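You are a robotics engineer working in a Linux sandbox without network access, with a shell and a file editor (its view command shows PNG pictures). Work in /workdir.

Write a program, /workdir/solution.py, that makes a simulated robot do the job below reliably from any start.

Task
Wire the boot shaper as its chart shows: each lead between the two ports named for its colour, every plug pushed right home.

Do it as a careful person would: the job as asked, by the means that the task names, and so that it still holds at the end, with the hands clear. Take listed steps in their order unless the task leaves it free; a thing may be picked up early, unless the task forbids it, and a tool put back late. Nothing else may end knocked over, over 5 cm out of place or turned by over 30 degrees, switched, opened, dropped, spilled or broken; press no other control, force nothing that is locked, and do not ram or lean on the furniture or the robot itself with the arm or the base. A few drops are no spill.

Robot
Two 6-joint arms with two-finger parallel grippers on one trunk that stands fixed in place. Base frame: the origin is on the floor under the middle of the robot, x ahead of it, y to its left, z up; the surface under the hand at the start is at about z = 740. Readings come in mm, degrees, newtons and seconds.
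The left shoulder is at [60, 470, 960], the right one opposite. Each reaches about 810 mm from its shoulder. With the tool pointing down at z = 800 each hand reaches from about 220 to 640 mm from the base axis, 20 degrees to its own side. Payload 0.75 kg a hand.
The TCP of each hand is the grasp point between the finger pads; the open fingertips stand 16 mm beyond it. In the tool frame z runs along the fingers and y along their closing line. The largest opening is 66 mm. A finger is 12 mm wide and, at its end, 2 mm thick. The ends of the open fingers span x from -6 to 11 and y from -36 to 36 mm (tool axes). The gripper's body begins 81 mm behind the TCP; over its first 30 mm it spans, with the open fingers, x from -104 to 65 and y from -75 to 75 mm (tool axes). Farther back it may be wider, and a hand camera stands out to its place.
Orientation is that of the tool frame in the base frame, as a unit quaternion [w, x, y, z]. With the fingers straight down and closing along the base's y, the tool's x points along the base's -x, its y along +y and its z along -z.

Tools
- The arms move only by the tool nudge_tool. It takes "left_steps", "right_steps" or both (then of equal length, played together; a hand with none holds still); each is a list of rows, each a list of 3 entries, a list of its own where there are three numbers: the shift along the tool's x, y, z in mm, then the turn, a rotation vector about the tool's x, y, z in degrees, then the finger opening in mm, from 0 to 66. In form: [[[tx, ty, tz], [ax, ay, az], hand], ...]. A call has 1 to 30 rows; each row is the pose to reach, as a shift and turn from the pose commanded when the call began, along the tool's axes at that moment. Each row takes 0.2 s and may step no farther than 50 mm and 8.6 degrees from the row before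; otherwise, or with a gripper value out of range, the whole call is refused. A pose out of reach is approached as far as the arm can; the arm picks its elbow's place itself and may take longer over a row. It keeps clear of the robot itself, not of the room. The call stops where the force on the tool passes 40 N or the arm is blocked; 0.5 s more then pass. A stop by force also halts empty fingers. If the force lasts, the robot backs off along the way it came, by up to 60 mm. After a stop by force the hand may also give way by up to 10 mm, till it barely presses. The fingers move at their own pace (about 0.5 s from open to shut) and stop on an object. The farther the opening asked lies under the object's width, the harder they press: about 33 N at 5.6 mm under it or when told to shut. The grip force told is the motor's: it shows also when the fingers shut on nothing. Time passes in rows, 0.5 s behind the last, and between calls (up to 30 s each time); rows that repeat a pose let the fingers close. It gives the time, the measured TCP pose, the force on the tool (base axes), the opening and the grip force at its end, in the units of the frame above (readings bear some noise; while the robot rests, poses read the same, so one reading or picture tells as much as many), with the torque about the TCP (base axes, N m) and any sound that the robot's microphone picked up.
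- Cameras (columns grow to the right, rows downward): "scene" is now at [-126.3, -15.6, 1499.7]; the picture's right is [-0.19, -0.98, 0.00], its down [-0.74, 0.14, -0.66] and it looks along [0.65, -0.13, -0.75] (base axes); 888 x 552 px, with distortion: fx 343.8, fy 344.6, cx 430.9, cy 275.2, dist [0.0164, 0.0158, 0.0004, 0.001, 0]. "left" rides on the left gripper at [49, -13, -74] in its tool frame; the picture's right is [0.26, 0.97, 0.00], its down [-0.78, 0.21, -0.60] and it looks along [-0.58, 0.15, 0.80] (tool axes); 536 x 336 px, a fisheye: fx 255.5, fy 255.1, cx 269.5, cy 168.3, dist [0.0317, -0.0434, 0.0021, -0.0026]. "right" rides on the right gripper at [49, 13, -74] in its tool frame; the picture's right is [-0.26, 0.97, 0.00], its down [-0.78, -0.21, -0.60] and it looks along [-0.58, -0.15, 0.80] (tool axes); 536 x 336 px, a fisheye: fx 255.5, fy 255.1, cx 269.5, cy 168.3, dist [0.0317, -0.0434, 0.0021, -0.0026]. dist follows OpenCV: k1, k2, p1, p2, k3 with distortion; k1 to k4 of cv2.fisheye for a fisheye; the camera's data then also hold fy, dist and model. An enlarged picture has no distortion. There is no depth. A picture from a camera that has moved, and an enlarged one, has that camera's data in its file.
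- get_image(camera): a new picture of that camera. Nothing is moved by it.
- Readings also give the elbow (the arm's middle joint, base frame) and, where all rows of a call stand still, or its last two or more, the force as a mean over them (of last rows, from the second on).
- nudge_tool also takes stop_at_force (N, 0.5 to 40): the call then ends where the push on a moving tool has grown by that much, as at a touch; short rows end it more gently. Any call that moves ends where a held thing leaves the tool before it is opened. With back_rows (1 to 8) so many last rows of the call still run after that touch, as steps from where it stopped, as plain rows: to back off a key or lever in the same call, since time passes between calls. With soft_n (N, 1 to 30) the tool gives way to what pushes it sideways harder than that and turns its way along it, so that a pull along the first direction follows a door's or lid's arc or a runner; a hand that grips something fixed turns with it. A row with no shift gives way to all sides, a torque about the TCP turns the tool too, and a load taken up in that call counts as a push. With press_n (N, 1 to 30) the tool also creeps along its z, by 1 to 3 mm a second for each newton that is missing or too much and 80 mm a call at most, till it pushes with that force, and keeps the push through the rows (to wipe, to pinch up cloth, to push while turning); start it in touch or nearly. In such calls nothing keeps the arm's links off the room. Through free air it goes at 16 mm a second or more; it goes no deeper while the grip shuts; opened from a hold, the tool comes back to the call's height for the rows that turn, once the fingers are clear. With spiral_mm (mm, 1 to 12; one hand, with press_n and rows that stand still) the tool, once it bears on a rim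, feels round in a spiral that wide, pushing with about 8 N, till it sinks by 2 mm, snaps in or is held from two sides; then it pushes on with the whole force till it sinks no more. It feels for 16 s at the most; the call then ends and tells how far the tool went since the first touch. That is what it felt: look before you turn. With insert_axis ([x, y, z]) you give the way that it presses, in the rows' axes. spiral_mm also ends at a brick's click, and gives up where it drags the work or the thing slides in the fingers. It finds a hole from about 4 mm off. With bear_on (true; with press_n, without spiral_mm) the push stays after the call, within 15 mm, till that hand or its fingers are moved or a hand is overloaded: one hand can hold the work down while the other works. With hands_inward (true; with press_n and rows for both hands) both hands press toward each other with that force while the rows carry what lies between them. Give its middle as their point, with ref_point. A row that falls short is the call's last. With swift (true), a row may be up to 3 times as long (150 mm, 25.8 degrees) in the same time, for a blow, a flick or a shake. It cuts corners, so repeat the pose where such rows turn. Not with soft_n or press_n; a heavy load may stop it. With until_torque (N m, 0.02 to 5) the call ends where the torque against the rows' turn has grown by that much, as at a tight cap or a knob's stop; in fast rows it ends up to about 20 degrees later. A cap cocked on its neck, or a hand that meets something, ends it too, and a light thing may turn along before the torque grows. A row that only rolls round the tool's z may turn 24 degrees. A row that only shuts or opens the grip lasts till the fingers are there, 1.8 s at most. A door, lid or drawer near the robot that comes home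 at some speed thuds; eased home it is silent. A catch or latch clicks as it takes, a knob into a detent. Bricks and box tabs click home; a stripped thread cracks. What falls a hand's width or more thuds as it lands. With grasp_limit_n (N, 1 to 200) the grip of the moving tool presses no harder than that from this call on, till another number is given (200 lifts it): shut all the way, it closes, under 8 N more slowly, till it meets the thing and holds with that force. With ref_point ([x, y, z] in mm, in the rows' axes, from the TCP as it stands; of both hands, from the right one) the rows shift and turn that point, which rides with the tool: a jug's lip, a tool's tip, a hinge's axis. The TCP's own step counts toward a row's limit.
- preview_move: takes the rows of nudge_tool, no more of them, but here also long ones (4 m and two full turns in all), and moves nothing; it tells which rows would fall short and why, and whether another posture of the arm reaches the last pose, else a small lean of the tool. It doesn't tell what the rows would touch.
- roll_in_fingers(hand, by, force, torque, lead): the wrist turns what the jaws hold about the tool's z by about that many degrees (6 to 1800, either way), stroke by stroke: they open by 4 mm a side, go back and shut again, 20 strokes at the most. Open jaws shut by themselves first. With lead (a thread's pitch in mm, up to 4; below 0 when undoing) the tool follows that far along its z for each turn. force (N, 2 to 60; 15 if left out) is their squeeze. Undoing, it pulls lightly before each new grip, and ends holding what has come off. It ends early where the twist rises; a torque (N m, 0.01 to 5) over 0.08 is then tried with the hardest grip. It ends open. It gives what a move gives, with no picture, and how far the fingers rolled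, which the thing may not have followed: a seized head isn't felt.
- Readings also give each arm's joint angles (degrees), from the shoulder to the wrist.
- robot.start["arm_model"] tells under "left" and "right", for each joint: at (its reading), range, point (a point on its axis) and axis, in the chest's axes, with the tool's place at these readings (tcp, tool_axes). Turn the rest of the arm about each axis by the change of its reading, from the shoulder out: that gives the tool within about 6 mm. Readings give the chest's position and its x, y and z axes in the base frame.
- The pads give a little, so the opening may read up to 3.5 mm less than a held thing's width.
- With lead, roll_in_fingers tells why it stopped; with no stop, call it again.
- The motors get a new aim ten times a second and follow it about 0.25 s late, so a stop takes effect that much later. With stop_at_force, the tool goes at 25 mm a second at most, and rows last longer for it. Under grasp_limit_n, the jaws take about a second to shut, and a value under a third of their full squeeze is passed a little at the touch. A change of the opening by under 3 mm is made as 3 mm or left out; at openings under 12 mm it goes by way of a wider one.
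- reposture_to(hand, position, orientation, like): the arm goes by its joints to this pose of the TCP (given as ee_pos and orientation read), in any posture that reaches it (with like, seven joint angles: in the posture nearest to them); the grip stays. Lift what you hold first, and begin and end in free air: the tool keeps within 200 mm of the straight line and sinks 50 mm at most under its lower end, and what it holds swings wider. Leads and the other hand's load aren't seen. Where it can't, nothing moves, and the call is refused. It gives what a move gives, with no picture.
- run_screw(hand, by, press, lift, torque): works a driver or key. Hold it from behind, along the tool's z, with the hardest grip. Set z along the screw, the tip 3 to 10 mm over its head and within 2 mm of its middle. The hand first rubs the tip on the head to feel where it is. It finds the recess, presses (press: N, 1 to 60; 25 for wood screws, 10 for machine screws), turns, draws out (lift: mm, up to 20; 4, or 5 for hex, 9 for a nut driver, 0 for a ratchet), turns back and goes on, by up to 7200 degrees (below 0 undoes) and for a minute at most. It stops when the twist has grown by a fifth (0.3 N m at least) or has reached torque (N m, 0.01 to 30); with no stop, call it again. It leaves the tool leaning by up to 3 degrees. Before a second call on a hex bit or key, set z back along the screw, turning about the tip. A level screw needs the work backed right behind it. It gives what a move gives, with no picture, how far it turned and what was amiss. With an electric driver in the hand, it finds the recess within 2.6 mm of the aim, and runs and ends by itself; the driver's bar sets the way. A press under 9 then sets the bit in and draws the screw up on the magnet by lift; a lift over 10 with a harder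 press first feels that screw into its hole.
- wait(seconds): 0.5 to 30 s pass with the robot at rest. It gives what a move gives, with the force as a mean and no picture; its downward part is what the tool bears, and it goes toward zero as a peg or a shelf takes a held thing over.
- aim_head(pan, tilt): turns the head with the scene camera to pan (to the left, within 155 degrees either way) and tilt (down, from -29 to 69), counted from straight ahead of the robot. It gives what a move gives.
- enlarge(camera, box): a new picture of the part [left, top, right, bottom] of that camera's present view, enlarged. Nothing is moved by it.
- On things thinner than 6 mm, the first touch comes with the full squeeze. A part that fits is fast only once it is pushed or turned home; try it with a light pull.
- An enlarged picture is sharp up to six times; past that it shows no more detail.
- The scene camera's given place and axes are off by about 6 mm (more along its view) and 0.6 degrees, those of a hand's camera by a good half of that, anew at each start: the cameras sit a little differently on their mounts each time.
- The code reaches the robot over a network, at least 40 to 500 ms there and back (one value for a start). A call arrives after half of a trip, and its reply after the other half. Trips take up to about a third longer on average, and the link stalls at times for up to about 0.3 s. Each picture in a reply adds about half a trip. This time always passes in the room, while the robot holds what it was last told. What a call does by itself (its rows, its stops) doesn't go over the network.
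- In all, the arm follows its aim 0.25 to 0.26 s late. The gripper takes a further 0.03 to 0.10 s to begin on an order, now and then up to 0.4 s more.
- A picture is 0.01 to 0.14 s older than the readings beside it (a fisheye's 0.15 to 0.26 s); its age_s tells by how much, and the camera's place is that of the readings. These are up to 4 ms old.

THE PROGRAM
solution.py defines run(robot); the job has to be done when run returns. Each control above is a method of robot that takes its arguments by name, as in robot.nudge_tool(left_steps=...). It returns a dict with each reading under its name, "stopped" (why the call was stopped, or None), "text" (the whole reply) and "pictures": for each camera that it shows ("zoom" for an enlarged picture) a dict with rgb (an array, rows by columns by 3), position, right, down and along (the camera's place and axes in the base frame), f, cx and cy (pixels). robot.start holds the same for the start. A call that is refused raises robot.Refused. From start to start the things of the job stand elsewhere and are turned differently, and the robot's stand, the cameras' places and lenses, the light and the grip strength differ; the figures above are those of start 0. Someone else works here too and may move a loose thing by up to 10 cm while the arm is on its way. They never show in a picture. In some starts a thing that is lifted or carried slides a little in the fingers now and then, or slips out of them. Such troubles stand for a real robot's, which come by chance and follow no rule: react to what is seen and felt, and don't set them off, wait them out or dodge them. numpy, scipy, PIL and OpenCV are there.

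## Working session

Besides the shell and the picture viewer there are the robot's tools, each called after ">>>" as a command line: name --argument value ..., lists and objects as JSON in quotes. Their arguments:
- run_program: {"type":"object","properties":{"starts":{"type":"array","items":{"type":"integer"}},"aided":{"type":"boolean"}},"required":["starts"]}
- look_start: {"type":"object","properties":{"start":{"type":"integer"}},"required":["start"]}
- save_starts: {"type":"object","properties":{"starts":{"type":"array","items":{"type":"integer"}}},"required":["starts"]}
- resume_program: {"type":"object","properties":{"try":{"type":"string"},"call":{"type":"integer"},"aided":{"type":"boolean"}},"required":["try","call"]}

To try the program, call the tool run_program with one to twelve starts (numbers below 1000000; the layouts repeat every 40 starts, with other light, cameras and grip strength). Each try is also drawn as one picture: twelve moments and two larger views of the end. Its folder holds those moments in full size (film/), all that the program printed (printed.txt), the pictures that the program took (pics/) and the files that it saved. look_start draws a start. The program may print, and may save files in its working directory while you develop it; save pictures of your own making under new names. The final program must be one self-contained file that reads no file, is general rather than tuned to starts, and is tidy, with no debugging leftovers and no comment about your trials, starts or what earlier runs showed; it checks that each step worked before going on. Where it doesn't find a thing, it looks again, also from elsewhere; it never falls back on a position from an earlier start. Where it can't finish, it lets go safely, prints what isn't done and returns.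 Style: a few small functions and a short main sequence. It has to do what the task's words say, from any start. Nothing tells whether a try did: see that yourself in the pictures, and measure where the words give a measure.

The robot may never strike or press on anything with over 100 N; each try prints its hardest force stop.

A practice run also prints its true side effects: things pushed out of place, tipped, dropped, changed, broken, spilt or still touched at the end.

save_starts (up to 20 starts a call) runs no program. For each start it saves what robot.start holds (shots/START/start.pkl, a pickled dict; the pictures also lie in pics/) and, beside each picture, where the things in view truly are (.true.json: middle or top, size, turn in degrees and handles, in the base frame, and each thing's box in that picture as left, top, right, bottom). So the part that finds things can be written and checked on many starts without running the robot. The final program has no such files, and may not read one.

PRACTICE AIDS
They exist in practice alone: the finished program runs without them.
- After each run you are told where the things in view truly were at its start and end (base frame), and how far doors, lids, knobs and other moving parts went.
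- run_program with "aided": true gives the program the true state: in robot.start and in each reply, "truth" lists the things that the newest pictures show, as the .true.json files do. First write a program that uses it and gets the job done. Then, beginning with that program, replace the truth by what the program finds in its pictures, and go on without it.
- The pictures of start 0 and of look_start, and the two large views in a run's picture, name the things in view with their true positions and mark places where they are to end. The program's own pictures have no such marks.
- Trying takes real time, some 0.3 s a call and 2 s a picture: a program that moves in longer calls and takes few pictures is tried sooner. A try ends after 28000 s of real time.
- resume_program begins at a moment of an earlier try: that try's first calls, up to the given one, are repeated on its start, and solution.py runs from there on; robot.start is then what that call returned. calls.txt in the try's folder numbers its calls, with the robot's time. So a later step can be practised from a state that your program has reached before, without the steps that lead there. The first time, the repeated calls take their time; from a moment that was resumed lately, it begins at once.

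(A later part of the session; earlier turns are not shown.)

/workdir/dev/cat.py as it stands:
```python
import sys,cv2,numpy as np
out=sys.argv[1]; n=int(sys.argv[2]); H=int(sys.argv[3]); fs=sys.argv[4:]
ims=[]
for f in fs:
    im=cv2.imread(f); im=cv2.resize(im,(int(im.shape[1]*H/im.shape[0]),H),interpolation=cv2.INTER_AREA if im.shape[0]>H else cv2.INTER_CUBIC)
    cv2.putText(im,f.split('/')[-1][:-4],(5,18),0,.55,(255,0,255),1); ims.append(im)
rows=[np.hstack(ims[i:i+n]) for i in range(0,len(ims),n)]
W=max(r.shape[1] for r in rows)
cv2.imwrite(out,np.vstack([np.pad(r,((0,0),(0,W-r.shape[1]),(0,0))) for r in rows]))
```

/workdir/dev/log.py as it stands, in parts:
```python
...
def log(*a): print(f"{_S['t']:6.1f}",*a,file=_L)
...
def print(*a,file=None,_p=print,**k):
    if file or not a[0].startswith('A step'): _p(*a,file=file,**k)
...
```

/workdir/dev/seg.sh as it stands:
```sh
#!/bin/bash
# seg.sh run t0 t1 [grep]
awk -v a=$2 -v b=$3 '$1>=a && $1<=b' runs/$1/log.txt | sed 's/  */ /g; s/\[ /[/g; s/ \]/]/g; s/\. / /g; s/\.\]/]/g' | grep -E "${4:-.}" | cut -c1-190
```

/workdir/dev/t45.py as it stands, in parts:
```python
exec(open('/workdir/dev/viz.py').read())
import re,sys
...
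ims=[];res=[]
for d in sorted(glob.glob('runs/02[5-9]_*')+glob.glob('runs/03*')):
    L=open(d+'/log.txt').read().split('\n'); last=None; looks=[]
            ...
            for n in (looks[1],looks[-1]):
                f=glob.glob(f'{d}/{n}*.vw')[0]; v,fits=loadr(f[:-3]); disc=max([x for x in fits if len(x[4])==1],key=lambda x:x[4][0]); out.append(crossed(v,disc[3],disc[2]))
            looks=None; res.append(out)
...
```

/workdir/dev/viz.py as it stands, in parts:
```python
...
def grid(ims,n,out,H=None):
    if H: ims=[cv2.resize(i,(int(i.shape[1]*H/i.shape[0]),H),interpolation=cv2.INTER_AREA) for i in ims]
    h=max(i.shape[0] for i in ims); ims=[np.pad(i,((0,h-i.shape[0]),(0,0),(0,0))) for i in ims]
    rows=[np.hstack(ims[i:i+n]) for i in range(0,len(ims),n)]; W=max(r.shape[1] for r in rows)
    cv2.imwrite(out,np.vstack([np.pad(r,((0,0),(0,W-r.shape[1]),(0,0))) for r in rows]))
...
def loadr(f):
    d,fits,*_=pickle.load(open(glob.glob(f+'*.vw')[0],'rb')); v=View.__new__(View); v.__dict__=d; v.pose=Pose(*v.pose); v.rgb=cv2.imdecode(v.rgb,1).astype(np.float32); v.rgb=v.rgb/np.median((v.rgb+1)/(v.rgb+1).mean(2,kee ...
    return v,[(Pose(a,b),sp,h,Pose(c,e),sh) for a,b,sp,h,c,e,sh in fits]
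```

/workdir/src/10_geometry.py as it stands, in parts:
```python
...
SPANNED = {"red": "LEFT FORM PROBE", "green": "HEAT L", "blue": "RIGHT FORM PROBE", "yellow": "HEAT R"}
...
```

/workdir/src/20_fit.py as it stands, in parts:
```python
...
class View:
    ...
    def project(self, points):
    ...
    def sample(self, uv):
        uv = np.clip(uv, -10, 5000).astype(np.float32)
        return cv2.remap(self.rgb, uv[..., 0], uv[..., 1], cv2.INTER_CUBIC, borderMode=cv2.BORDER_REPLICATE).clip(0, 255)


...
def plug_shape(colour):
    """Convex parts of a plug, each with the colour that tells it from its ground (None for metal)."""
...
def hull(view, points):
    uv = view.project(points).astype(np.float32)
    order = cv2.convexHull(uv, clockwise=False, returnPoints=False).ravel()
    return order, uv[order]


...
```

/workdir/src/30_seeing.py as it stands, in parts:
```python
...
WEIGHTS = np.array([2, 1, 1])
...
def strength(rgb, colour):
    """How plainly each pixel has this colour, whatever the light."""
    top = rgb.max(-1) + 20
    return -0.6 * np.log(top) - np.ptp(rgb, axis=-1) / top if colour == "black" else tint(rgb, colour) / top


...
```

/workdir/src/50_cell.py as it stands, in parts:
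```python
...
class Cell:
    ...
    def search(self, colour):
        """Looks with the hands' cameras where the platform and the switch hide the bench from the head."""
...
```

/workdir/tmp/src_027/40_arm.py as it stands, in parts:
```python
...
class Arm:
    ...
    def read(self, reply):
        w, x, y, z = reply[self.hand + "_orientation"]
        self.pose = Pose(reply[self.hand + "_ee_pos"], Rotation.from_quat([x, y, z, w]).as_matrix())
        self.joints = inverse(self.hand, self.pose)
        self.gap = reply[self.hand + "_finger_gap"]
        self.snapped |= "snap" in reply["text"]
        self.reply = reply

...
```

```bash
cd /workdir; python dev/sum.py runs/030_* | cut -c1-220; python - <<'EOF'
import glob,re
for d in sorted(glob.glob('runs/030_*')):
    L=open(d+'/log.txt').read().split('\n'); s=d[-2:]
    for i,l in enumerate(L):
        if ' FAST ' in l:
            m=re.search(r'gap (\S+) .*tz \[(.*)\]',L[i-1]); e=re.search(r'err \[.*?(\S+) *\]',L[i-2]) if ' move ' in L[i-2] else None
            f=next((re.search(r'push \[.*?(\S+) *\]',x).group(1) for x in L[i::-1] if ' push ' in x))
            z=re.match(r'\((\d+)',m.group(2)); z=int(z.group(1)) if z else 0
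            if float(m.group(1))>1.2 or z not in(789,790,797,798): s+=f" | {l.split()[0]} f{f} e{e and e.group(1)} g{m.group(1)} z{z} {l.split()[-1][0]}"
    print(s)
EOF
```

```text
== runs/030_start11 7/10 D13* D11 P21 P14 P12 R D21 D! D126nnn!* P11 R! R! P! P! D! P! | 1204.0 CAPPED1204.0 END real 2633
   654 v086 red L (532,258 y-24) t55/0 c26 -> LEFTF HEAT !! the fingers closed to 23.0 mm
   699 v089 red L (531,259 y-18) t55/0 c22 -> LEFTF HEAT [40N] NECK NECK NECK [40N] [40N] e1 p26 !! the left arm was held up: stopped in row 3 (left hand): the 
   1033 v146 red L (593,349 y-156) t55/180 c0 -> (431,285 y118) !! it is not where it was seen
   1056 v148 red L (592,349 y-156) t72/180 c13 -> (431,285 y118) !! it is not where it was seen
   1084 v150 red search L (576,340 y162) t90/0 c64 -> (431,316 y92 p10) LEFTF HEAT !! there is no room for the hand
   1112 v153 red search L (536,355 y162) t90/0 c43 -> (431,316 y92 p10) LEFTF HEAT !! it is not where it was seen
   1142 v156 red search L (563,343 y-30) t55/0 c13 -> LEFTF HEAT !! it is not where it was seen
   1181 v160 red search L (536,355 y162) t90/0 c26 -> (431,316 y92 p10) LEFTF HEAT !! it is not where it was seen
== runs/030_start13 6/10 P12 T* D11 P11 P12 P12 D! T P11 P19ssss! D18ssss! D17ssss! P18ssss! D17ssss! P27ssss! P17ssss! | 2023.5 CAPPED2023.5 END real 4454
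   475 v061 gre L (421,51 y48) t55/0 c26 -> PROBE L !! the plug or the port is not to be seen
   681 v081 gre L (405,31 y-126) t90/0 c22 -> (336,307 y106 p10) LEFTF PROBE SWEEP SWEEP SWEEP SWEEP e1 p9 !! the plug did not go home in LEFT FORM PROBE
   893 v120 gre L (326,288 y132) t55/0 c13 -> LEFTF PROBE SWEEP SWEEP SWEEP SWEEP e1 p8 !! the plug did not go home in LEFT FORM PROBE
   1073 v155 gre L (314,294 y96) t55/0 c43 -> LEFTF PROBE SWEEP SWEEP SWEEP SWEEP e1 p7 !! the plug did not go home in LEFT FORM PROBE
   1252 v193 gre L (314,295 y-174) t72/0 c0 -> (314,272 y116 p10) LEFTF PROBE SWEEP SWEEP SWEEP SWEEP e1 p8 !! the plug did not go home in LEFT FORM PROBE
   1452 v232 gre L (301,262 y144) t55/0 c13 -> LEFTF PROBE SWEEP SWEEP SWEEP SWEEP e1 p7 !! the plug did not go home in LEFT FORM PROBE
   1627 v267 gre L (290,256 y156) t72/0 c0 -> (358,334 y96 p10) LEFTF PROBE SWEEP SWEEP SWEEP SWEEP e2 p7 !! the plug did not go home in LEFT FORM PROBE
   1836 v309 gre L (348,332 y144) t90/0 c0 -> (336,305 y106 p10) LEFTF PROBE SWEEP SWEEP SWEEP SWEEP e1 p7 !! the plug did not go home in LEFT FORM PROBE
== runs/030_start14 10/10 D12 R P11 D11 P14* D11 D11 P14 P11 D11 D116n* | 907.7 END real 1929
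== runs/030_start15 10/10 D11 D24s! D11* P12 P12 R P11 P11 D15 D11 D11 | 845.9 END real 1835
   78 v013 yel R (457,-448 y-66) t55/0 c0 -> RIGHTF PROBE SWEEP OK e2 p4
== runs/030_start16 10/10 P12 R P11 D13s! P12 P12 D11 P11 P13 D11* D11 | 877.1 END real 1823
   240 v027 gre L (400,-91 y-108) t55/0 c13 -> LEFTF PROBE SWEEP OK e1 p3
== runs/030_start17 10/10 D12 P21 D21 P13 D12 D11 P11 P14 D11 P11 | 777.0 END real 1694
== runs/030_start19 10/10 T D12 D11 D212sssss!* P11 D12 D12* T D14s! D11 P22 T D11 D27* | 1103.6 END real 2453
   189 v028 gre L (347,46 y-132) t55/0 c26 -> LEFTF PROBE SWEEP SWEEP SWEEP [40N] SWEEP SWEEP e2 p12 !! the plug did not go home in LEFT FORM PROBE
   656 v118 yel R (261,-397 y-96) t55/0 c22 -> RIGHTF PROBE SWEEP OK e1 p4
== runs/030_start20 10/10 D11 D11 R! Daa! D21 D12 D13 T D11 P11! D12 P22 P11 P11 | 1078.6 END real 2278
   154 v023 gre R (459,-159 y-108) t72/180 c0 -> (355,62 y-172) [thud]
   217 v026 gre L (383,49 y-90) t55/0 c0 -> LEFTF PROBE askew askew !! the plug lies askew in the fingers
   627 v079 blu R (421,-163 y-168) t90/0 c0 -> (398,-298 y-89 p10) RIGHTF HEAT e1 p1 !! the plug or the port is not to be seen
== runs/030_start21 10/10 D14 P11 D13s! P112ssss! D15s! D11 T D11 P21 D12 T D11 P17ssss! D16ss! | 1356.7 END real 3440
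   183 v028 gre L (377,9 y-108) t55/0 c13 -> LEFTF PROBE SWEEP OK e1 p3
   275 v044 red L (366,145 y-168) t90/0 c0 -> (314,336 y115 p10) LEFTF HEAT SWEEP SWEEP SWEEP SWEEP e1 p12 !! the plug did not go home in LEFT FORM HEAT
   490 v085 red L (304,331 y126) t55/0 c0 -> LEFTF HEAT SWEEP OK e1 p5
   1043 v167 bla L (295,225 y-180) t72/0 c0 -> (336,276 y101 p10) START SWITCH OUT SWEEP SWEEP SWEEP SWEEP e1 p7 !! the plug did not go home in START SWITCH OUT
   1236 v203 bla L (331,274 y108) t55/0 c0 -> START SWITCH OUT SWEEP SWEEP OK e1 p6
== runs/030_start23 10/10 P12 P11 D211sn! Paa! Paa! D14 D14 D11 P13 P11 D21 P16ss! | 1266.0 END real 2557
   221 v026 gre L (420,-9 y-138) t55/0 c26 -> LEFTF PROBE SWEEP NECK OK e2 p11
   372 v054 red L (507,410 y150) t90/0 c26 -> (405,314 y87 p10) LEFTF HEAT askew askew !! the plug lies askew in the fingers [thud]
   463 v059 red L (381,310 y162) t90/0 c0 -> (360,253 y109 p10) LEFTF HEAT askew askew !! the plug lies askew in the fingers
   1096 v137 bla L (347,131 y126) t90/0 c0 -> (404,-81 y-90 p10) START SWITCH OUT SWEEP SWEEP OK e1 p6
== runs/030_start24 10/10 D11 P76s! P! R! R! P11s! P13 P12* T* D14ss!* P12 D11 D11 P11 | 1136.8 END real 2595
   87 v013 gre R (389,-333 y-102) t72/0 c0 -> (362,-449 y-103 p10) PROBE L SWEEP OK e7 p6
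   272 v053 gre L (463,-52 y-162) t90/0 c45 -> (361,59 y-107 p10) LEFTF PROBE !! there is no room for the hand
   297 v055 gre R (463,-52 y-162) t72/180 c0 -> (361,60 y-172) !! it is not where it was seen
   327 v057 gre L (463,-52 y-162) t90/180 c45 -> (361,60 y163) !! it is not where it was seen
   357 v059 gre L (463,-52 y-162) t90/0 c45 -> (361,59 y-107 p10) LEFTF PROBE SWEEP OK e1 p1
   693 v100 yel R (285,-199 y96) t55/0 c0 -> RIGHTF PROBE [40N] SWEEP SWEEP OK e1 p4
== runs/030_start25 10/10 D14 P12 P11 P14 P12 D11 D13 P12 D12 P11 | 890.3 END real 1856
11Traceback (most recent call last):
  File "<stdin>", line 8, in <module>
AttributeError: 'NoneType' object has no attribute 'group'
```

```bash
cd /workdir && python - <<'EOF'
import glob,re
for d in sorted(glob.glob('runs/030_*')):
    L=open(d+'/log.txt').read().split('\n'); s=d[-2:]; n=0
    for i,l in enumerate(L):
        if ' FAST ' in l:
            j=next(j for j in range(i,0,-1) if ' look ' in L[j])
            m=re.search(r'gap (\S+) .*tz \[(.*)\]',L[j]); e=re.search(r'err \[.*?(\S+) *\]',L[j-1]) if ' move ' in L[j-1] else None
            f=next((re.search(r'push \[.*?(\S+) *\]',x).group(1) for x in L[i::-1] if ' push ' in x))
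            z=re.match(r'\((\d+)',m.group(2)); z=int(z.group(1)) if z else 0
            col=next(x.split()[3][:3] for x in L[i::-1] if ' SURVEY ' in x)
            if float(m.group(1))>1.2 or z not in(789,790,797,798):
                n+=1
                if n<9: s+=f" | {l.split()[0][:-2]} {col} f{f} g{m.group(1)} z{z} {l.split()[-1][0]}"
    print(s)
EOF
dev/seg.sh 030_start13 740 790
```

```text
11
13 | 199 yel f-15 g2.9 z800 T | 461 red f-21 g1.4 z790 T | 668 gre f-15 g4.0 z801 T | 756 gre f-15 g12.0 z809 F | 793 gre f-25 g12.2 z809 F | 819 gre f-15 g12.2 z809 F | 849 gre f-15 g11.9 z809 F | 950 gre f-15 g12.4 z810 F
14 | 285 gre f-15 g3.2 z800 T
15
16 | 293 gre f-15 g8.1 z805 F | 864 bla f-15 g2.9 z800 T
17 | 229 gre f-15 g4.0 z801 T | 763 bla f-15 g2.0 z799 T
19 | 112 red f-21 g3.6 z793 T | 264 gre f-21 g9.2 z806 F | 296 gre f-15 g7.9 z805 F | 336 gre f-32 g20.7 z818 F | 366 gre f-15 g14.6 z811 F | 541 red f-21 g5.1 z795 T | 707 yel f-15 g11.8 z810 F | 748 yel f-15 g2.3 z800 T
20 | 344 gre f-15 g2.0 z800 T | 500 blu f-25 g3.8 z793 T
21 | 238 gre f-15 g11.2 z808 F | 264 gre f-15 g1.9 z799 T | 352 red f-21 g6.8 z796 F | 385 red f-15 g6.2 z795 F | 416 red f-21 g8.1 z797 F | 450 red f-21 g6.7 z796 F | 545 red f-21 g7.4 z797 F | 581 red f-21 g5.8 z795 T
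23 | 360 gre f-21 g1.3 z797 T | 801 yel f-15 g1.3 z799 T | 1183 bla f-15 g8.4 z806 F | 1216 bla f-15 g15.4 z812 F
24 | 224 gre f-25 g14.1 z811 F | 771 yel f-21 g7.6 z806 F
25
 740.1 move 6 [466.8 318.1 834] err [-1.3 1.3 -6] rot [0.3 0.8 0.1] sag [-0.1 -1 -0.3 -0.1 0.3 0.2] 
 740.1 look v087 pad [-3.5 0.1 -4.1] tilt 63 rot [1 -8 0] [100 97 88] disc d [2.4 0.3 1.8] 100 tip [-17.5 -1.8] gap 21.2 lean [6 0] tz [(818, 7)]
 742.3 look v088 pad [-3.7 0.4 -4.2] tilt 63 rot [1 -8 0] [94 94 97] disc d [-0.8 -0.7 -0.3] 100 tip [1.1 -0.5] gap 16.2 lean [0 0] tz [(813, 1)]
 745.2 move 6 [481.7 319.9 825.3] err [2.4 -0.7 6.6] rot [0.1 -0.9 0.4] sag [-0 -1.2 -0.1 0.1 0.2 0.1] touch
 747.7 push [0 0 -6] err [0.7 -0.6 0.2] F [3.3, -0.5, -6.4] g 11.0
 747.7 look v089 pad [-3.3 0.6 -3.6] tilt 64 rot [1 -9 0] [85 100 88] disc d [0 -0.7 -0.3] 100 tip [0.4 0.2] gap 7.1 lean [1 0] tz [(804, 2)]
 747.7 ENTERED True az 10 q [-37 30 128 119 51 -157]
 751.4 ! heard: snap
 751.4 push [0 1 -15] err [-0.9 -0.2 -2.1] F [4.4, 0.1, -6.2] g 11.0
 754.6 ! heard: pop
 754.6 look v090 pad [-3.4 0.3 -3.9] tilt 62 rot [1 -7 1] [92 100 94] disc d [0.1 0.3 0.2] 100 tip [-0.6 -0.1] gap 12.0 lean [-1 1] tz [(809, 2)]
 756.5 FAST False
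 756.5 SWEEP
 758.0 look v091 pad [-3.4 0.4 -3.6] tilt 60 rot [1 -5 1] [88 98 94] disc d [0.3 0.8 0.4] 100 tip [1.1 0.2] gap 23.4 lean [-3 0] tz [(820, 1)]
 760.0 look v092 pad [-3.3 0.5 -3.6] tilt 60 rot [1 -5 1] [88 97 83] disc d [-0.2 0.3 -0.2] 100 tip [-1.1 0.8] gap 18.0 lean [1 0] tz [(815, 1)]
 761.8 look v093 pad [-3.5 0.5 -4] tilt 61 rot [1 -6 1] [89 97 92] disc d [-0.1 -0.5 -0.1] 100 tip [-0.7 0.4] gap 15.1 lean [1 0] tz [(812, 1)]
 768.7 look v094 pad [-3.6 0.5 -4.3] tilt 57 rot [1 -2 0] [85 98 95] disc d [-0 1 0.4] 100 tip [2.5 -0.2] gap 28.7 lean [-4 -1] tz [(826, 3)]
 770.9 look v095 pad [-3.7 0.4 -3.7] tilt 58 rot [1 -3 0] [92 100 96] disc d [0.3 0.1 -0.2] 100 tip [-0.2 -0.1] gap 19.0 lean [1 0] tz [(816, 1)]
 773.9 move 7 [482.3 320.9 825.5] err [2.6 -0.9 6.2] rot [0.3 -0.8 0.3] sag [0.1 -1.2 -0.4 -0.1 0.2 0.3] touch
 776.6 push [0 0 -6] err [1.8 -0.3 0.4] F [3.8, -0.7, -8.0] g 11.0
 776.6 look v096 pad [-3.5 0.3 -3.6] tilt 59 rot [1 -4 0] [90 100 77] disc d [0 -0.9 -0.3] 100 tip [1.3 0.4] gap 7.0 lean [1 0] tz [(804, 3)]
 776.6 ENTERED True az 10 q [-36 27 128 115 45 -151]
 780.2 push [0 1 -15] err [-0 -0.6 2.3] F [-7.3, 4.3, 3.5] g 11.0
 780.2 look v097 pad [-3.6 0.6 -3.6] tilt 60 rot [1 -5 0] [81 84 78] disc d [0.1 -0.1 -0.3] 100 tip [0.7 0.3] gap 4.9 lean [2 0] tz [(802, 3)]
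 783.9 push [0 1 -21] err [0.1 -0.5 2.9] F [-6.9, 2.0, 2.1] g 11.0
 783.9 look v098 pad [-3.8 0.4 -4] tilt 61 rot [1 -6 0] [92 75 83] disc d [-0.3 -0.3 0] 100 tip [0.5 0.2] gap 4.2 lean [2 0] tz [(801, 3)]
 787.9 ! heard: snap
 787.9 push [0 1 -25] err [-0.7 -1 -0.9] F [-5.3, -0.8, -1.8] g 11.0
```

```bash
cd /workdir && dev/seg.sh 030_start11 715 890 | sed 's/disc d \[[^]]*\]//; s/ rot \[[^]]*\]//' | cut -c1-150 | head -90
```

```text
 718.4 sight v091 (534,272,751 y-18 p-10) d [2.1 -1.7 -2.1] [100 78 55]
 728.1 down [524.1 270.9 759.1] err [1 -2.5 -3.8] F [-6.4, 4.5, 8.8] dt 6.3 g 27.4
 729.8 grip 0 200 -> 14.0 27.1 [524.3 269.9 759.3]
 731.7 held v092 True pad [-3.3 -1.5 1.2] tilt 42 [100 100 83] gap 14.0
 744.2 port v093 LEFT FORM HEAT off [8.1 12.5 -6.1] -46:1.35 -46:1.35 13:2.64 16:2.62 69:1.72
 744.2 look v094 pad [-3.6 -0.4 2.6] tilt 45 [74 83 100]  100 tip [-106.7 -17.2] gap 66.5 lean [0 0] tz []
 750.9 look v095 pad [-3.7 0.4 1.7] tilt 45 [74 75 96]  100 tip [-3.8 1.8] gap 38.3 lean [0 0] tz [(828, 1)]
 753.3 look v096 pad [-3.4 0.4 1.8] tilt 49 [69 64 91]  100 tip [-3.7 -1.3] gap 32.1 lean [4 2] tz [(822, 1)]
 755.6 look v097 pad [-3.7 0.3 1.4] tilt 52 [61 52 87]  100 tip [-3.2 -2.8] gap 32.4 lean [3 2] tz [(822, 5)]
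 757.9 look v098 pad [-3.5 0.4 1.7] tilt 50 [67 53 87]  100 tip [1.4 -0.1] gap 33.3 lean [-2 -1] tz [(823, 8)]
 760.2 look v099 pad [-3.4 0.3 1.9] tilt 45 [76 72 88]  100 tip [3.9 3.8] gap 31.9 lean [-5 -3] tz [(822, 6)]
 766.4 push [0 0 -6] err [-0.7 0.1 -2.3] F [2.2, 0.3, -3.7] g 13.9
 766.4 look v100 pad [-3.7 0.5 1.8] tilt 43 [78 42 88]  100 tip [1.6 0.7] gap 20.3 lean [-2 0] tz [(810, 2)]
 766.4 ENTERED True az 25 q [-24 32 101 69 34 -103]
 770.8 push [0 0 -15] err [1.1 -0.1 4.7] F [-2.0, 2.2, 2.0] g 13.9
 770.8 look v101 pad [-3.7 0.5 1.4] tilt 44 [75 19 88]  90 tip [1.8 0.9] gap 12.1 lean [-2 0] tz [(802, 2)]
 774.9 push [0 0 -15] err [1.3 0 2.4] F [-5.1, 2.8, 2.1] g 13.9
 774.9 look v102 pad [-3.9 0.1 1.8] tilt 43 [83 23 97]  86 tip [2.4 1.3] gap 10.2 lean [-2 -1] tz [(800, 1)]
 779.0 push [7 0 -15] err [1.3 0.5 -3.5] F [8.5, 1.3, -9.5] g 13.9
 779.0 look v103 pad [-3.5 0.4 1.2] tilt 43 [80 0 88]  91 tip [2.3 1.3] gap 4.2 lean [-2 0] tz [(794, 1)]
 783.6 push [0 0 -21] err [0.5 -0.1 0.8] F [5.7, -2.0, -0.6] g 13.9
 783.6 look v104 pad [-3.4 0.6 1.2] tilt 43 [85 0 90]  89 tip [2.3 1.5] gap 2.0 lean [-2 -1] tz [(792, 1)]
 788.5 push [0 0 -25] err [0.8 -0.3 3.5] F [-2.2, 0.6, 2.9] g 13.9
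 788.5 look v105 pad [-3.3 0.6 1.5] tilt 43 [87 0 89]  89 tip [2.3 1.8] gap 2.0 lean [-1 -1] tz [(792, 1)]
 793.4 push [0 0 -29] err [0.8 -0.3 4.2] F [0.7, -1.6, 2.8] g 13.9
 793.4 look v106 pad [-3.4 0.6 1.8] tilt 44 [85 0 91]  88 tip [1.8 1.6] gap 2.1 lean [-1 -1] tz [(792, 1)]
 796.7 ! stopped in row 8 (left hand): F passed its limit at 40 N 
 796.7 push [0 0 -32] err [0.8 -0.1 4.6] F [-2.1, 1.5, 2.0] g 13.9
 796.7 look v107 pad [-3.3 0.5 1.7] tilt 44 [86 0 92]  88 tip [1.9 1.6] gap 1.9 lean [-1 -1] tz [(792, 0)]
 801.6 push [0 0 -32] err [0.9 0 4.9] F [-0.4, -1.0, -3.5] g 13.9
 801.6 look v108 pad [-3 0.5 1.8] tilt 44 [86 0 99]  88 tip [2.3 1.5] gap 2.2 lean [-1 0] tz [(792, 1)]
 803.9 NECK
 805.4 grip 27 200 -> 26.5 0.0 [580.8 355.2 813.8]
 807.7 look v109 pad [-24.7 -4.2 1.3] tilt 47 [86 0 83]  88 tip [0.1 0.6] gap 2.3 lean [3 0] tz [(793, 1)]
 810.1 look v110 pad [-27.5 -1.8 -0.1] tilt 48 [88 0 85]  91 tip [-0.6 0.2] gap 2.4 lean [3 1] tz [(793, 1)]
 812.5 look v111 pad [-27.9 -1 -0.1] tilt 48 [88 0 83]  90 tip [-0.6 0.2] gap 2.3 lean [3 1] tz [(793, 1)]
 815.0 grip 0 200 -> 4.3 26.9 [584 352.5 838.9]
 815.0 look v112 pad [-29.4 0.2 -0.8] tilt 48 [84 0 80]  93 tip [-0.8 0.2] gap 2.5 lean [4 1] tz [(793, 1)]
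 819.1 push [0 0 -15] err [0.2 0.1 1.9] F [-7.6, 5.2, -3.4] g 4.3
 819.1 look v113 pad [-29.2 0.4 -1.1] tilt 48 [78 0 82]  94 tip [-0.6 0.4] gap 2.6 lean [4 1] tz [(793, 1)]
 823.6 push [0 0 -21] err [0.6 0.4 2.3] F [-5.7, 3.3, -4.1] g 4.1
 823.6 look v114 pad [-29.2 0.5 -2.3] tilt 48 [80 0 86]  94 tip [-0.4 0.4] gap 1.9 lean [3 0] tz [(792, 1)]
 828.6 push [-1 0 -25] err [1.1 0.2 2.6] F [-8.6, 4.6, -4.0] g 4.1
 828.6 look v115 pad [-28.4 0.7 -3] tilt 47 [82 0 86]  91 tip [-0.1 0.7] gap 1.5 lean [3 0] tz [(792, 1)]
 833.5 push [-1 0 -29] err [1.4 0.5 3.2] F [-3.9, 3.2, -3.8] g 4.3
 833.5 look v116 pad [-26.9 0.2 -3.5] tilt 47 [85 0 76]  90 tip [0 0.7] gap 1.7 lean [2 0] tz [(792, 1)]
 838.9 push [-1 0 -32] err [2.1 0.6 4.2] F [-1.7, 2.1, -4.2] g 4.3
 838.9 look v117 pad [-26.3 0.4 -4.3] tilt 47 [85 0 81]  91 tip [-0 0.7] gap 1.6 lean [2 0] tz [(792, 1)]
 844.2 push [-1 0 -32] err [2.4 0.7 4.3] F [-5.7, 3.7, -4.0] g 4.7
 844.2 look v118 pad [-25.8 0.7 -4.8] tilt 46 [85 0 90]  90 tip [0.4 1] gap 1.7 lean [2 -1] tz [(792, 1)]
 846.5 NECK
 848.2 grip 27 200 -> 25.4 0.1 [586.8 354.2 835.2]
 849.9 look v119 pad [-26.6 -0.6 -0.8] tilt 49 [87 0 84]  92 tip [-0.3 0.2] gap 2.4 lean [3 0] tz [(792, 1)]
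 852.5 grip 0 200 -> 4.5 27.1 [582.9 352.7 838.7]
 852.5 look v120 pad [-28.8 0.1 -1.2] tilt 49 [81 0 82]  95 tip [-0.2 0.2] gap 2.7 lean [2 0] tz [(793, 1)]
 856.8 push [0 0 -15] err [0.3 0.2 2.1] F [-2.1, 3.6, 0.4] g 4.5
 856.8 look v121 pad [-28.5 0 -1.4] tilt 50 [81 0 79]  97 tip [-0.7 -0.2] gap 2.6 lean [3 0] tz [(792, 1)]
 861.3 push [0 0 -21] err [0.4 0.1 2.5] F [-3.4, 4.8, 0.6] g 4.5
 861.3 look v122 pad [-28.3 0.1 -1.8] tilt 50 [79 0 81]  97 tip [-0.7 -0.1] gap 2.2 lean [2 0] tz [(792, 1)]
 866.2 push [0 0 -25] err [0.9 0.2 3.2] F [-5.2, 3.5, 0.0] g 4.5
 866.2 look v123 pad [-28.2 -0.1 -2] tilt 50 [79 0 81]  95 tip [-0.6 0.2] gap 1.9 lean [2 0] tz [(792, 1)]
 871.1 push [0 0 -29] err [1.1 0.1 4.1] F [-7.2, 4.4, 0.1] g 4.5
 871.1 look v124 pad [-27.9 0.1 -2.7] tilt 49 [80 0 83]  95 tip [-0.2 0.4] gap 1.9 lean [2 0] tz [(792, 1)]
 876.4 push [-1 0 -32] err [1.6 0.5 4.1] F [-4.2, 3.8, 0.5] g 4.7
 876.4 look v125 pad [-27.2 -0 -3.3] tilt 49 [81 0 81]  95 tip [-0.3 0.4] gap 1.9 lean [2 0] tz [(792, 1)]
 881.7 push [0 0 -32] err [1.7 0.7 4] F [2.3, 1.3, 0.0] g 4.9
 881.7 look v126 pad [-26.3 0.1 -3.2] tilt 50 [78 0 78]  95 tip [-0.4 0.1] gap 2.0 lean [2 0] tz [(792, 1)]
 884.0 NECK
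 885.8 grip 27 200 -> 25.9 0.1 [585.1 353.8 836.1]
 887.3 look v127 pad [-26.6 0.1 0.2] tilt 52 [82 0 85]  95 tip [-0.1 0.4] gap 2.7 lean [2 0] tz [(793, 1)]
 889.8 grip 0 200 -> 5.6 27.1 [580.8 352.5 837.6]
 889.8 look v128 pad [-26.5 -0.5 0.5] tilt 51 [84 0 58]  95 tip [-0.3 0.2] gap 3.1 lean [2 0] tz [(793, 1)]
```

```bash
cd /workdir && python dev/cat.py tmp/a.png 4 400 runs/030_start11/v09[2356]*.jpg runs/030_start11/v104*.jpg runs/030_start11/v111*.jpg runs/030_start11/v086*.jpg runs/030_start11/v146*.jpg
```

```text
(no output)
```

View /workdir/tmp/a.png

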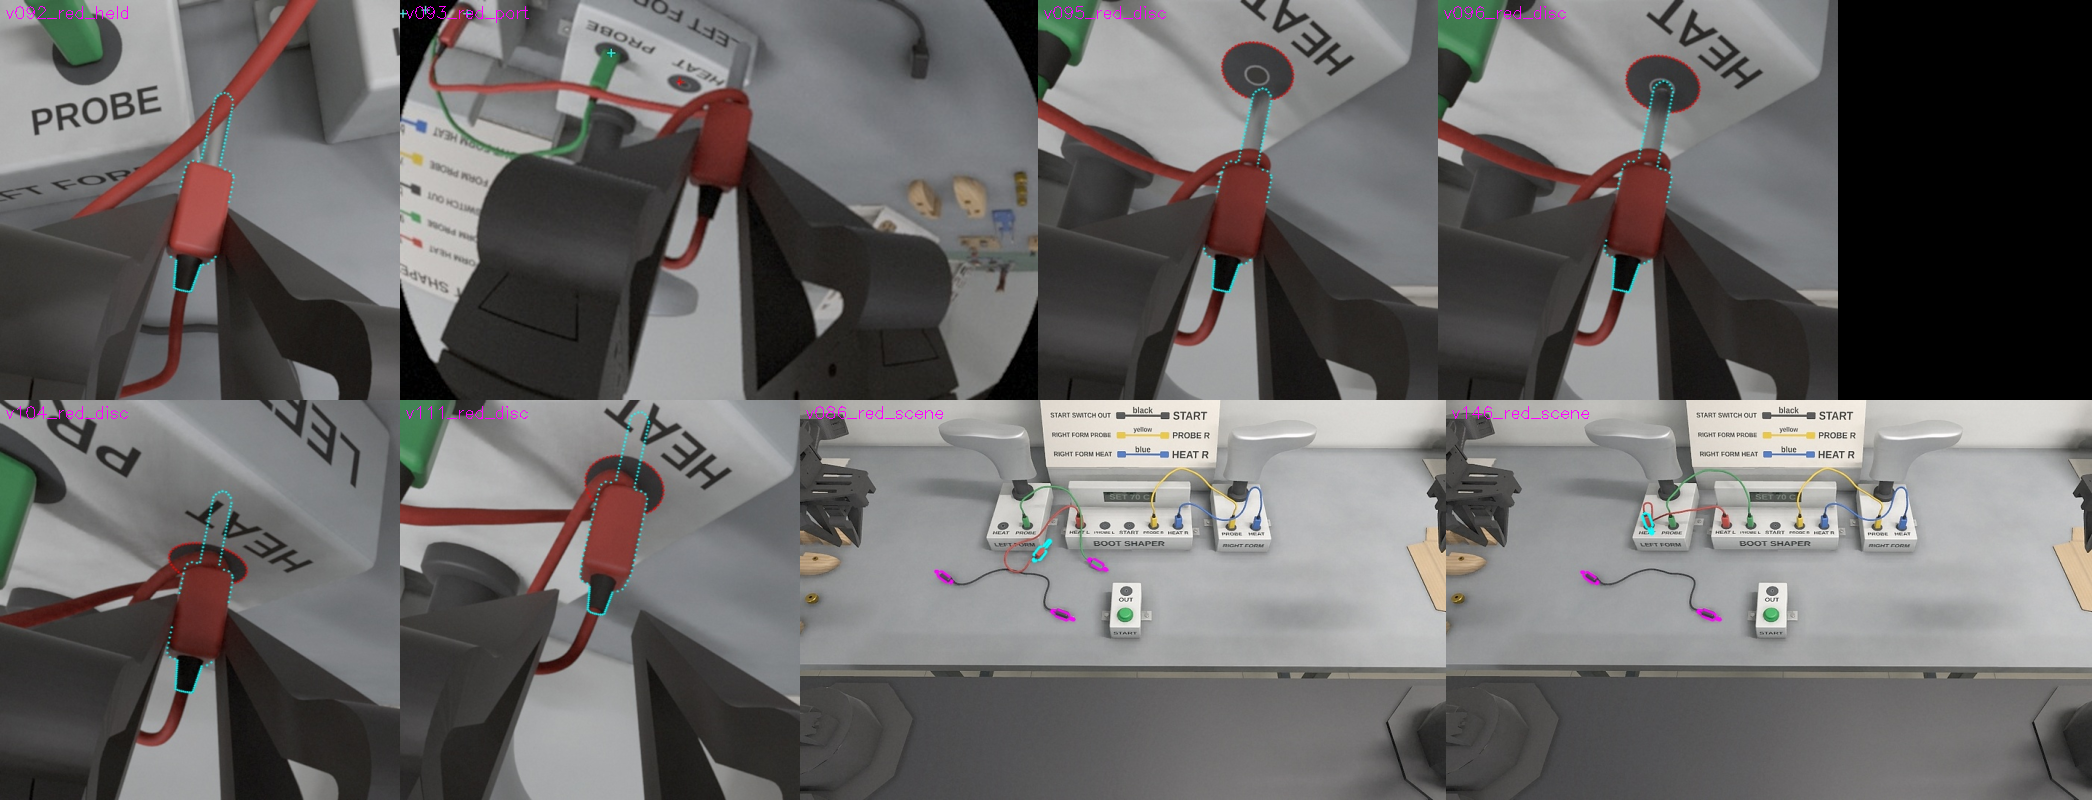

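```bash
cd /workdir && cat > dev/t47.py <<'EOF'
exec(open('/workdir/dev/viz.py').read())
import re,sys
def wrapped(view,plug,colour):
    probes=view.project(plug([(x,y,0) for x in range(16,27) for y in (-4,-2,0,2,4)]))
    c=hull(view,plug(plug_shape(colour)[0][0]))[1]; clear=np.array([cv2.pointPolygonTest(c,p,True)<-3 for p in probes.tolist()])
    rgb=view.sample(probes[None])[0]
    return max(((strength(rgb,k)>.15)&clear).sum() for k in SPANNED)
ims=[];res=[]
for d in sorted(glob.glob('runs/02[5-9]_*')+glob.glob('runs/03*')):
    L=open(d+'/log.txt').read().split('\n'); looks=None
    for l in L:
        p=l.split()
        if len(p)<3: continue
        if p[1]=='port': looks=[]
        if p[1]=='look' and looks is not None: looks.append(p[2])
        if looks and len(looks)==3:
            out=[]
            for n in looks:
                f=glob.glob(f'{d}/{n}*.vw')[0]; v,fits=loadr(f[:-3]); pl=max([x for x in fits if len(x[4])==3],key=lambda x:x[4]@WEIGHTS); out.append(wrapped(v,pl[3],f.split('_')[-2]))
                if len(out)==2: keep=v,pl
            looks=None; res.append(out); v,pl=keep
            if sorted(out)[1]>4:
                im=(255*(v.rgb[...,::-1].clip(0,255)/255)**.7).astype(np.uint8); u=np.clip(v.project(pl[3]((18,0,0))).astype(int),110,min(im.shape[:2])-110); im=im[u[1]-110:u[1]+110,u[0]-110:u[0]+110].copy()
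                cv2.putText(im,f'{d[6:8]}/{d[14:]} {n} {[int(o) for o in out]}',(2,12),0,.45,(0,255,255)); ims.append(im)
print(len(res),len(ims)); grid(ims[:32],8,'tmp/a.png')
EOF
python dev/t47.py
```

```text
334 13
```

View /workdir/tmp/a.png

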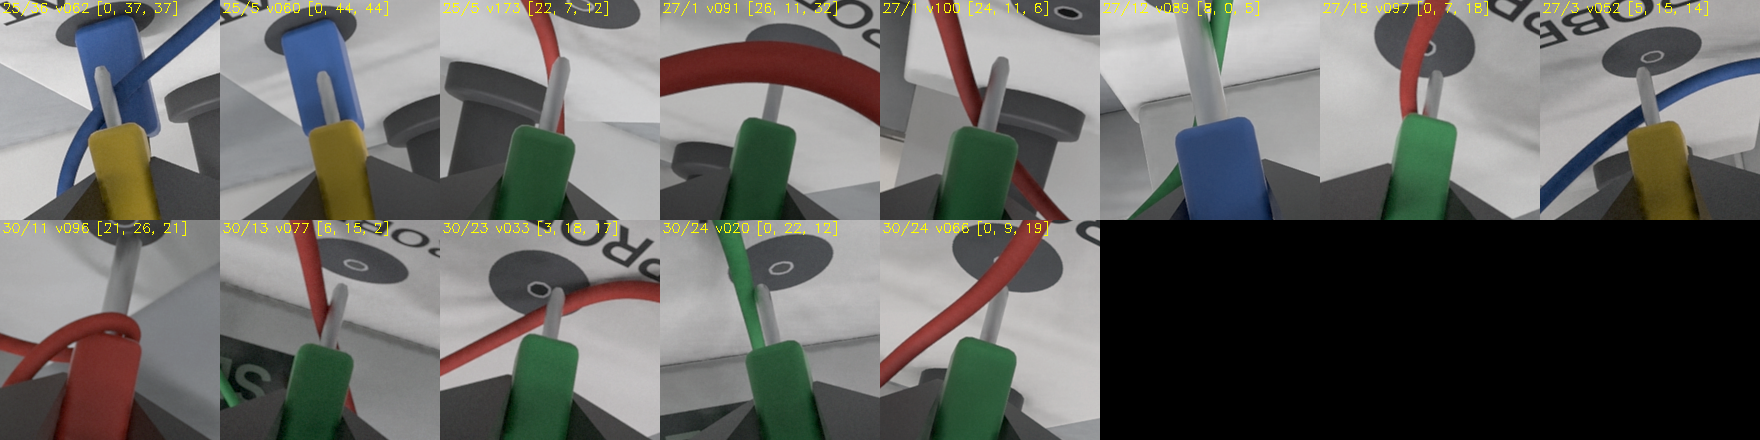

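```bash
cd /workdir && cat > dev/sweeps.py <<'EOF'
exec(open('/workdir/dev/viz.py').read())
import sys
ims=[]
for d in sys.argv[1:]:
    L=open(d+'/log.txt').read().split('\n')
    for i,l in enumerate(L):
        if ' SWEEP' in l and 'FAST' not in L[i-1]:
            b=next(x.split()[2] for x in L[i::-1] if ' look ' in x); k=next(j for j in range(i,len(L)) if ' push ' in L[j] or 'TROUBLE' in L[j]); a=next(x.split()[2] for x in L[k::-1] if ' look ' in x)
            c=next(x.split()[2] for x in L[k:] if ' look ' in x); s=next(x.split()[2] for x in L[i::-1] if ' SURVEY ' in x)
            for n in (s,b,a,c):
                im=cv2.imread(glob.glob(f'{d}/{n}*.jpg')[0])
                im=im[:im.shape[0]*2//3,im.shape[1]//5:-im.shape[1]//5] if n==s else im[:im.shape[0]*2//3,60:-60]
                im=cv2.resize(im,(im.shape[1]*220//im.shape[0],220)); cv2.putText(im,f'{d[6:8]}/{d[14:]} {n} {l.split()[0]}',(2,12),0,.45,(255,0,255)); ims.append(im)
grid(ims[:48],8,'tmp/a.png')
EOF
python dev/sweeps.py runs/030_*
```

```text
(no output)
```

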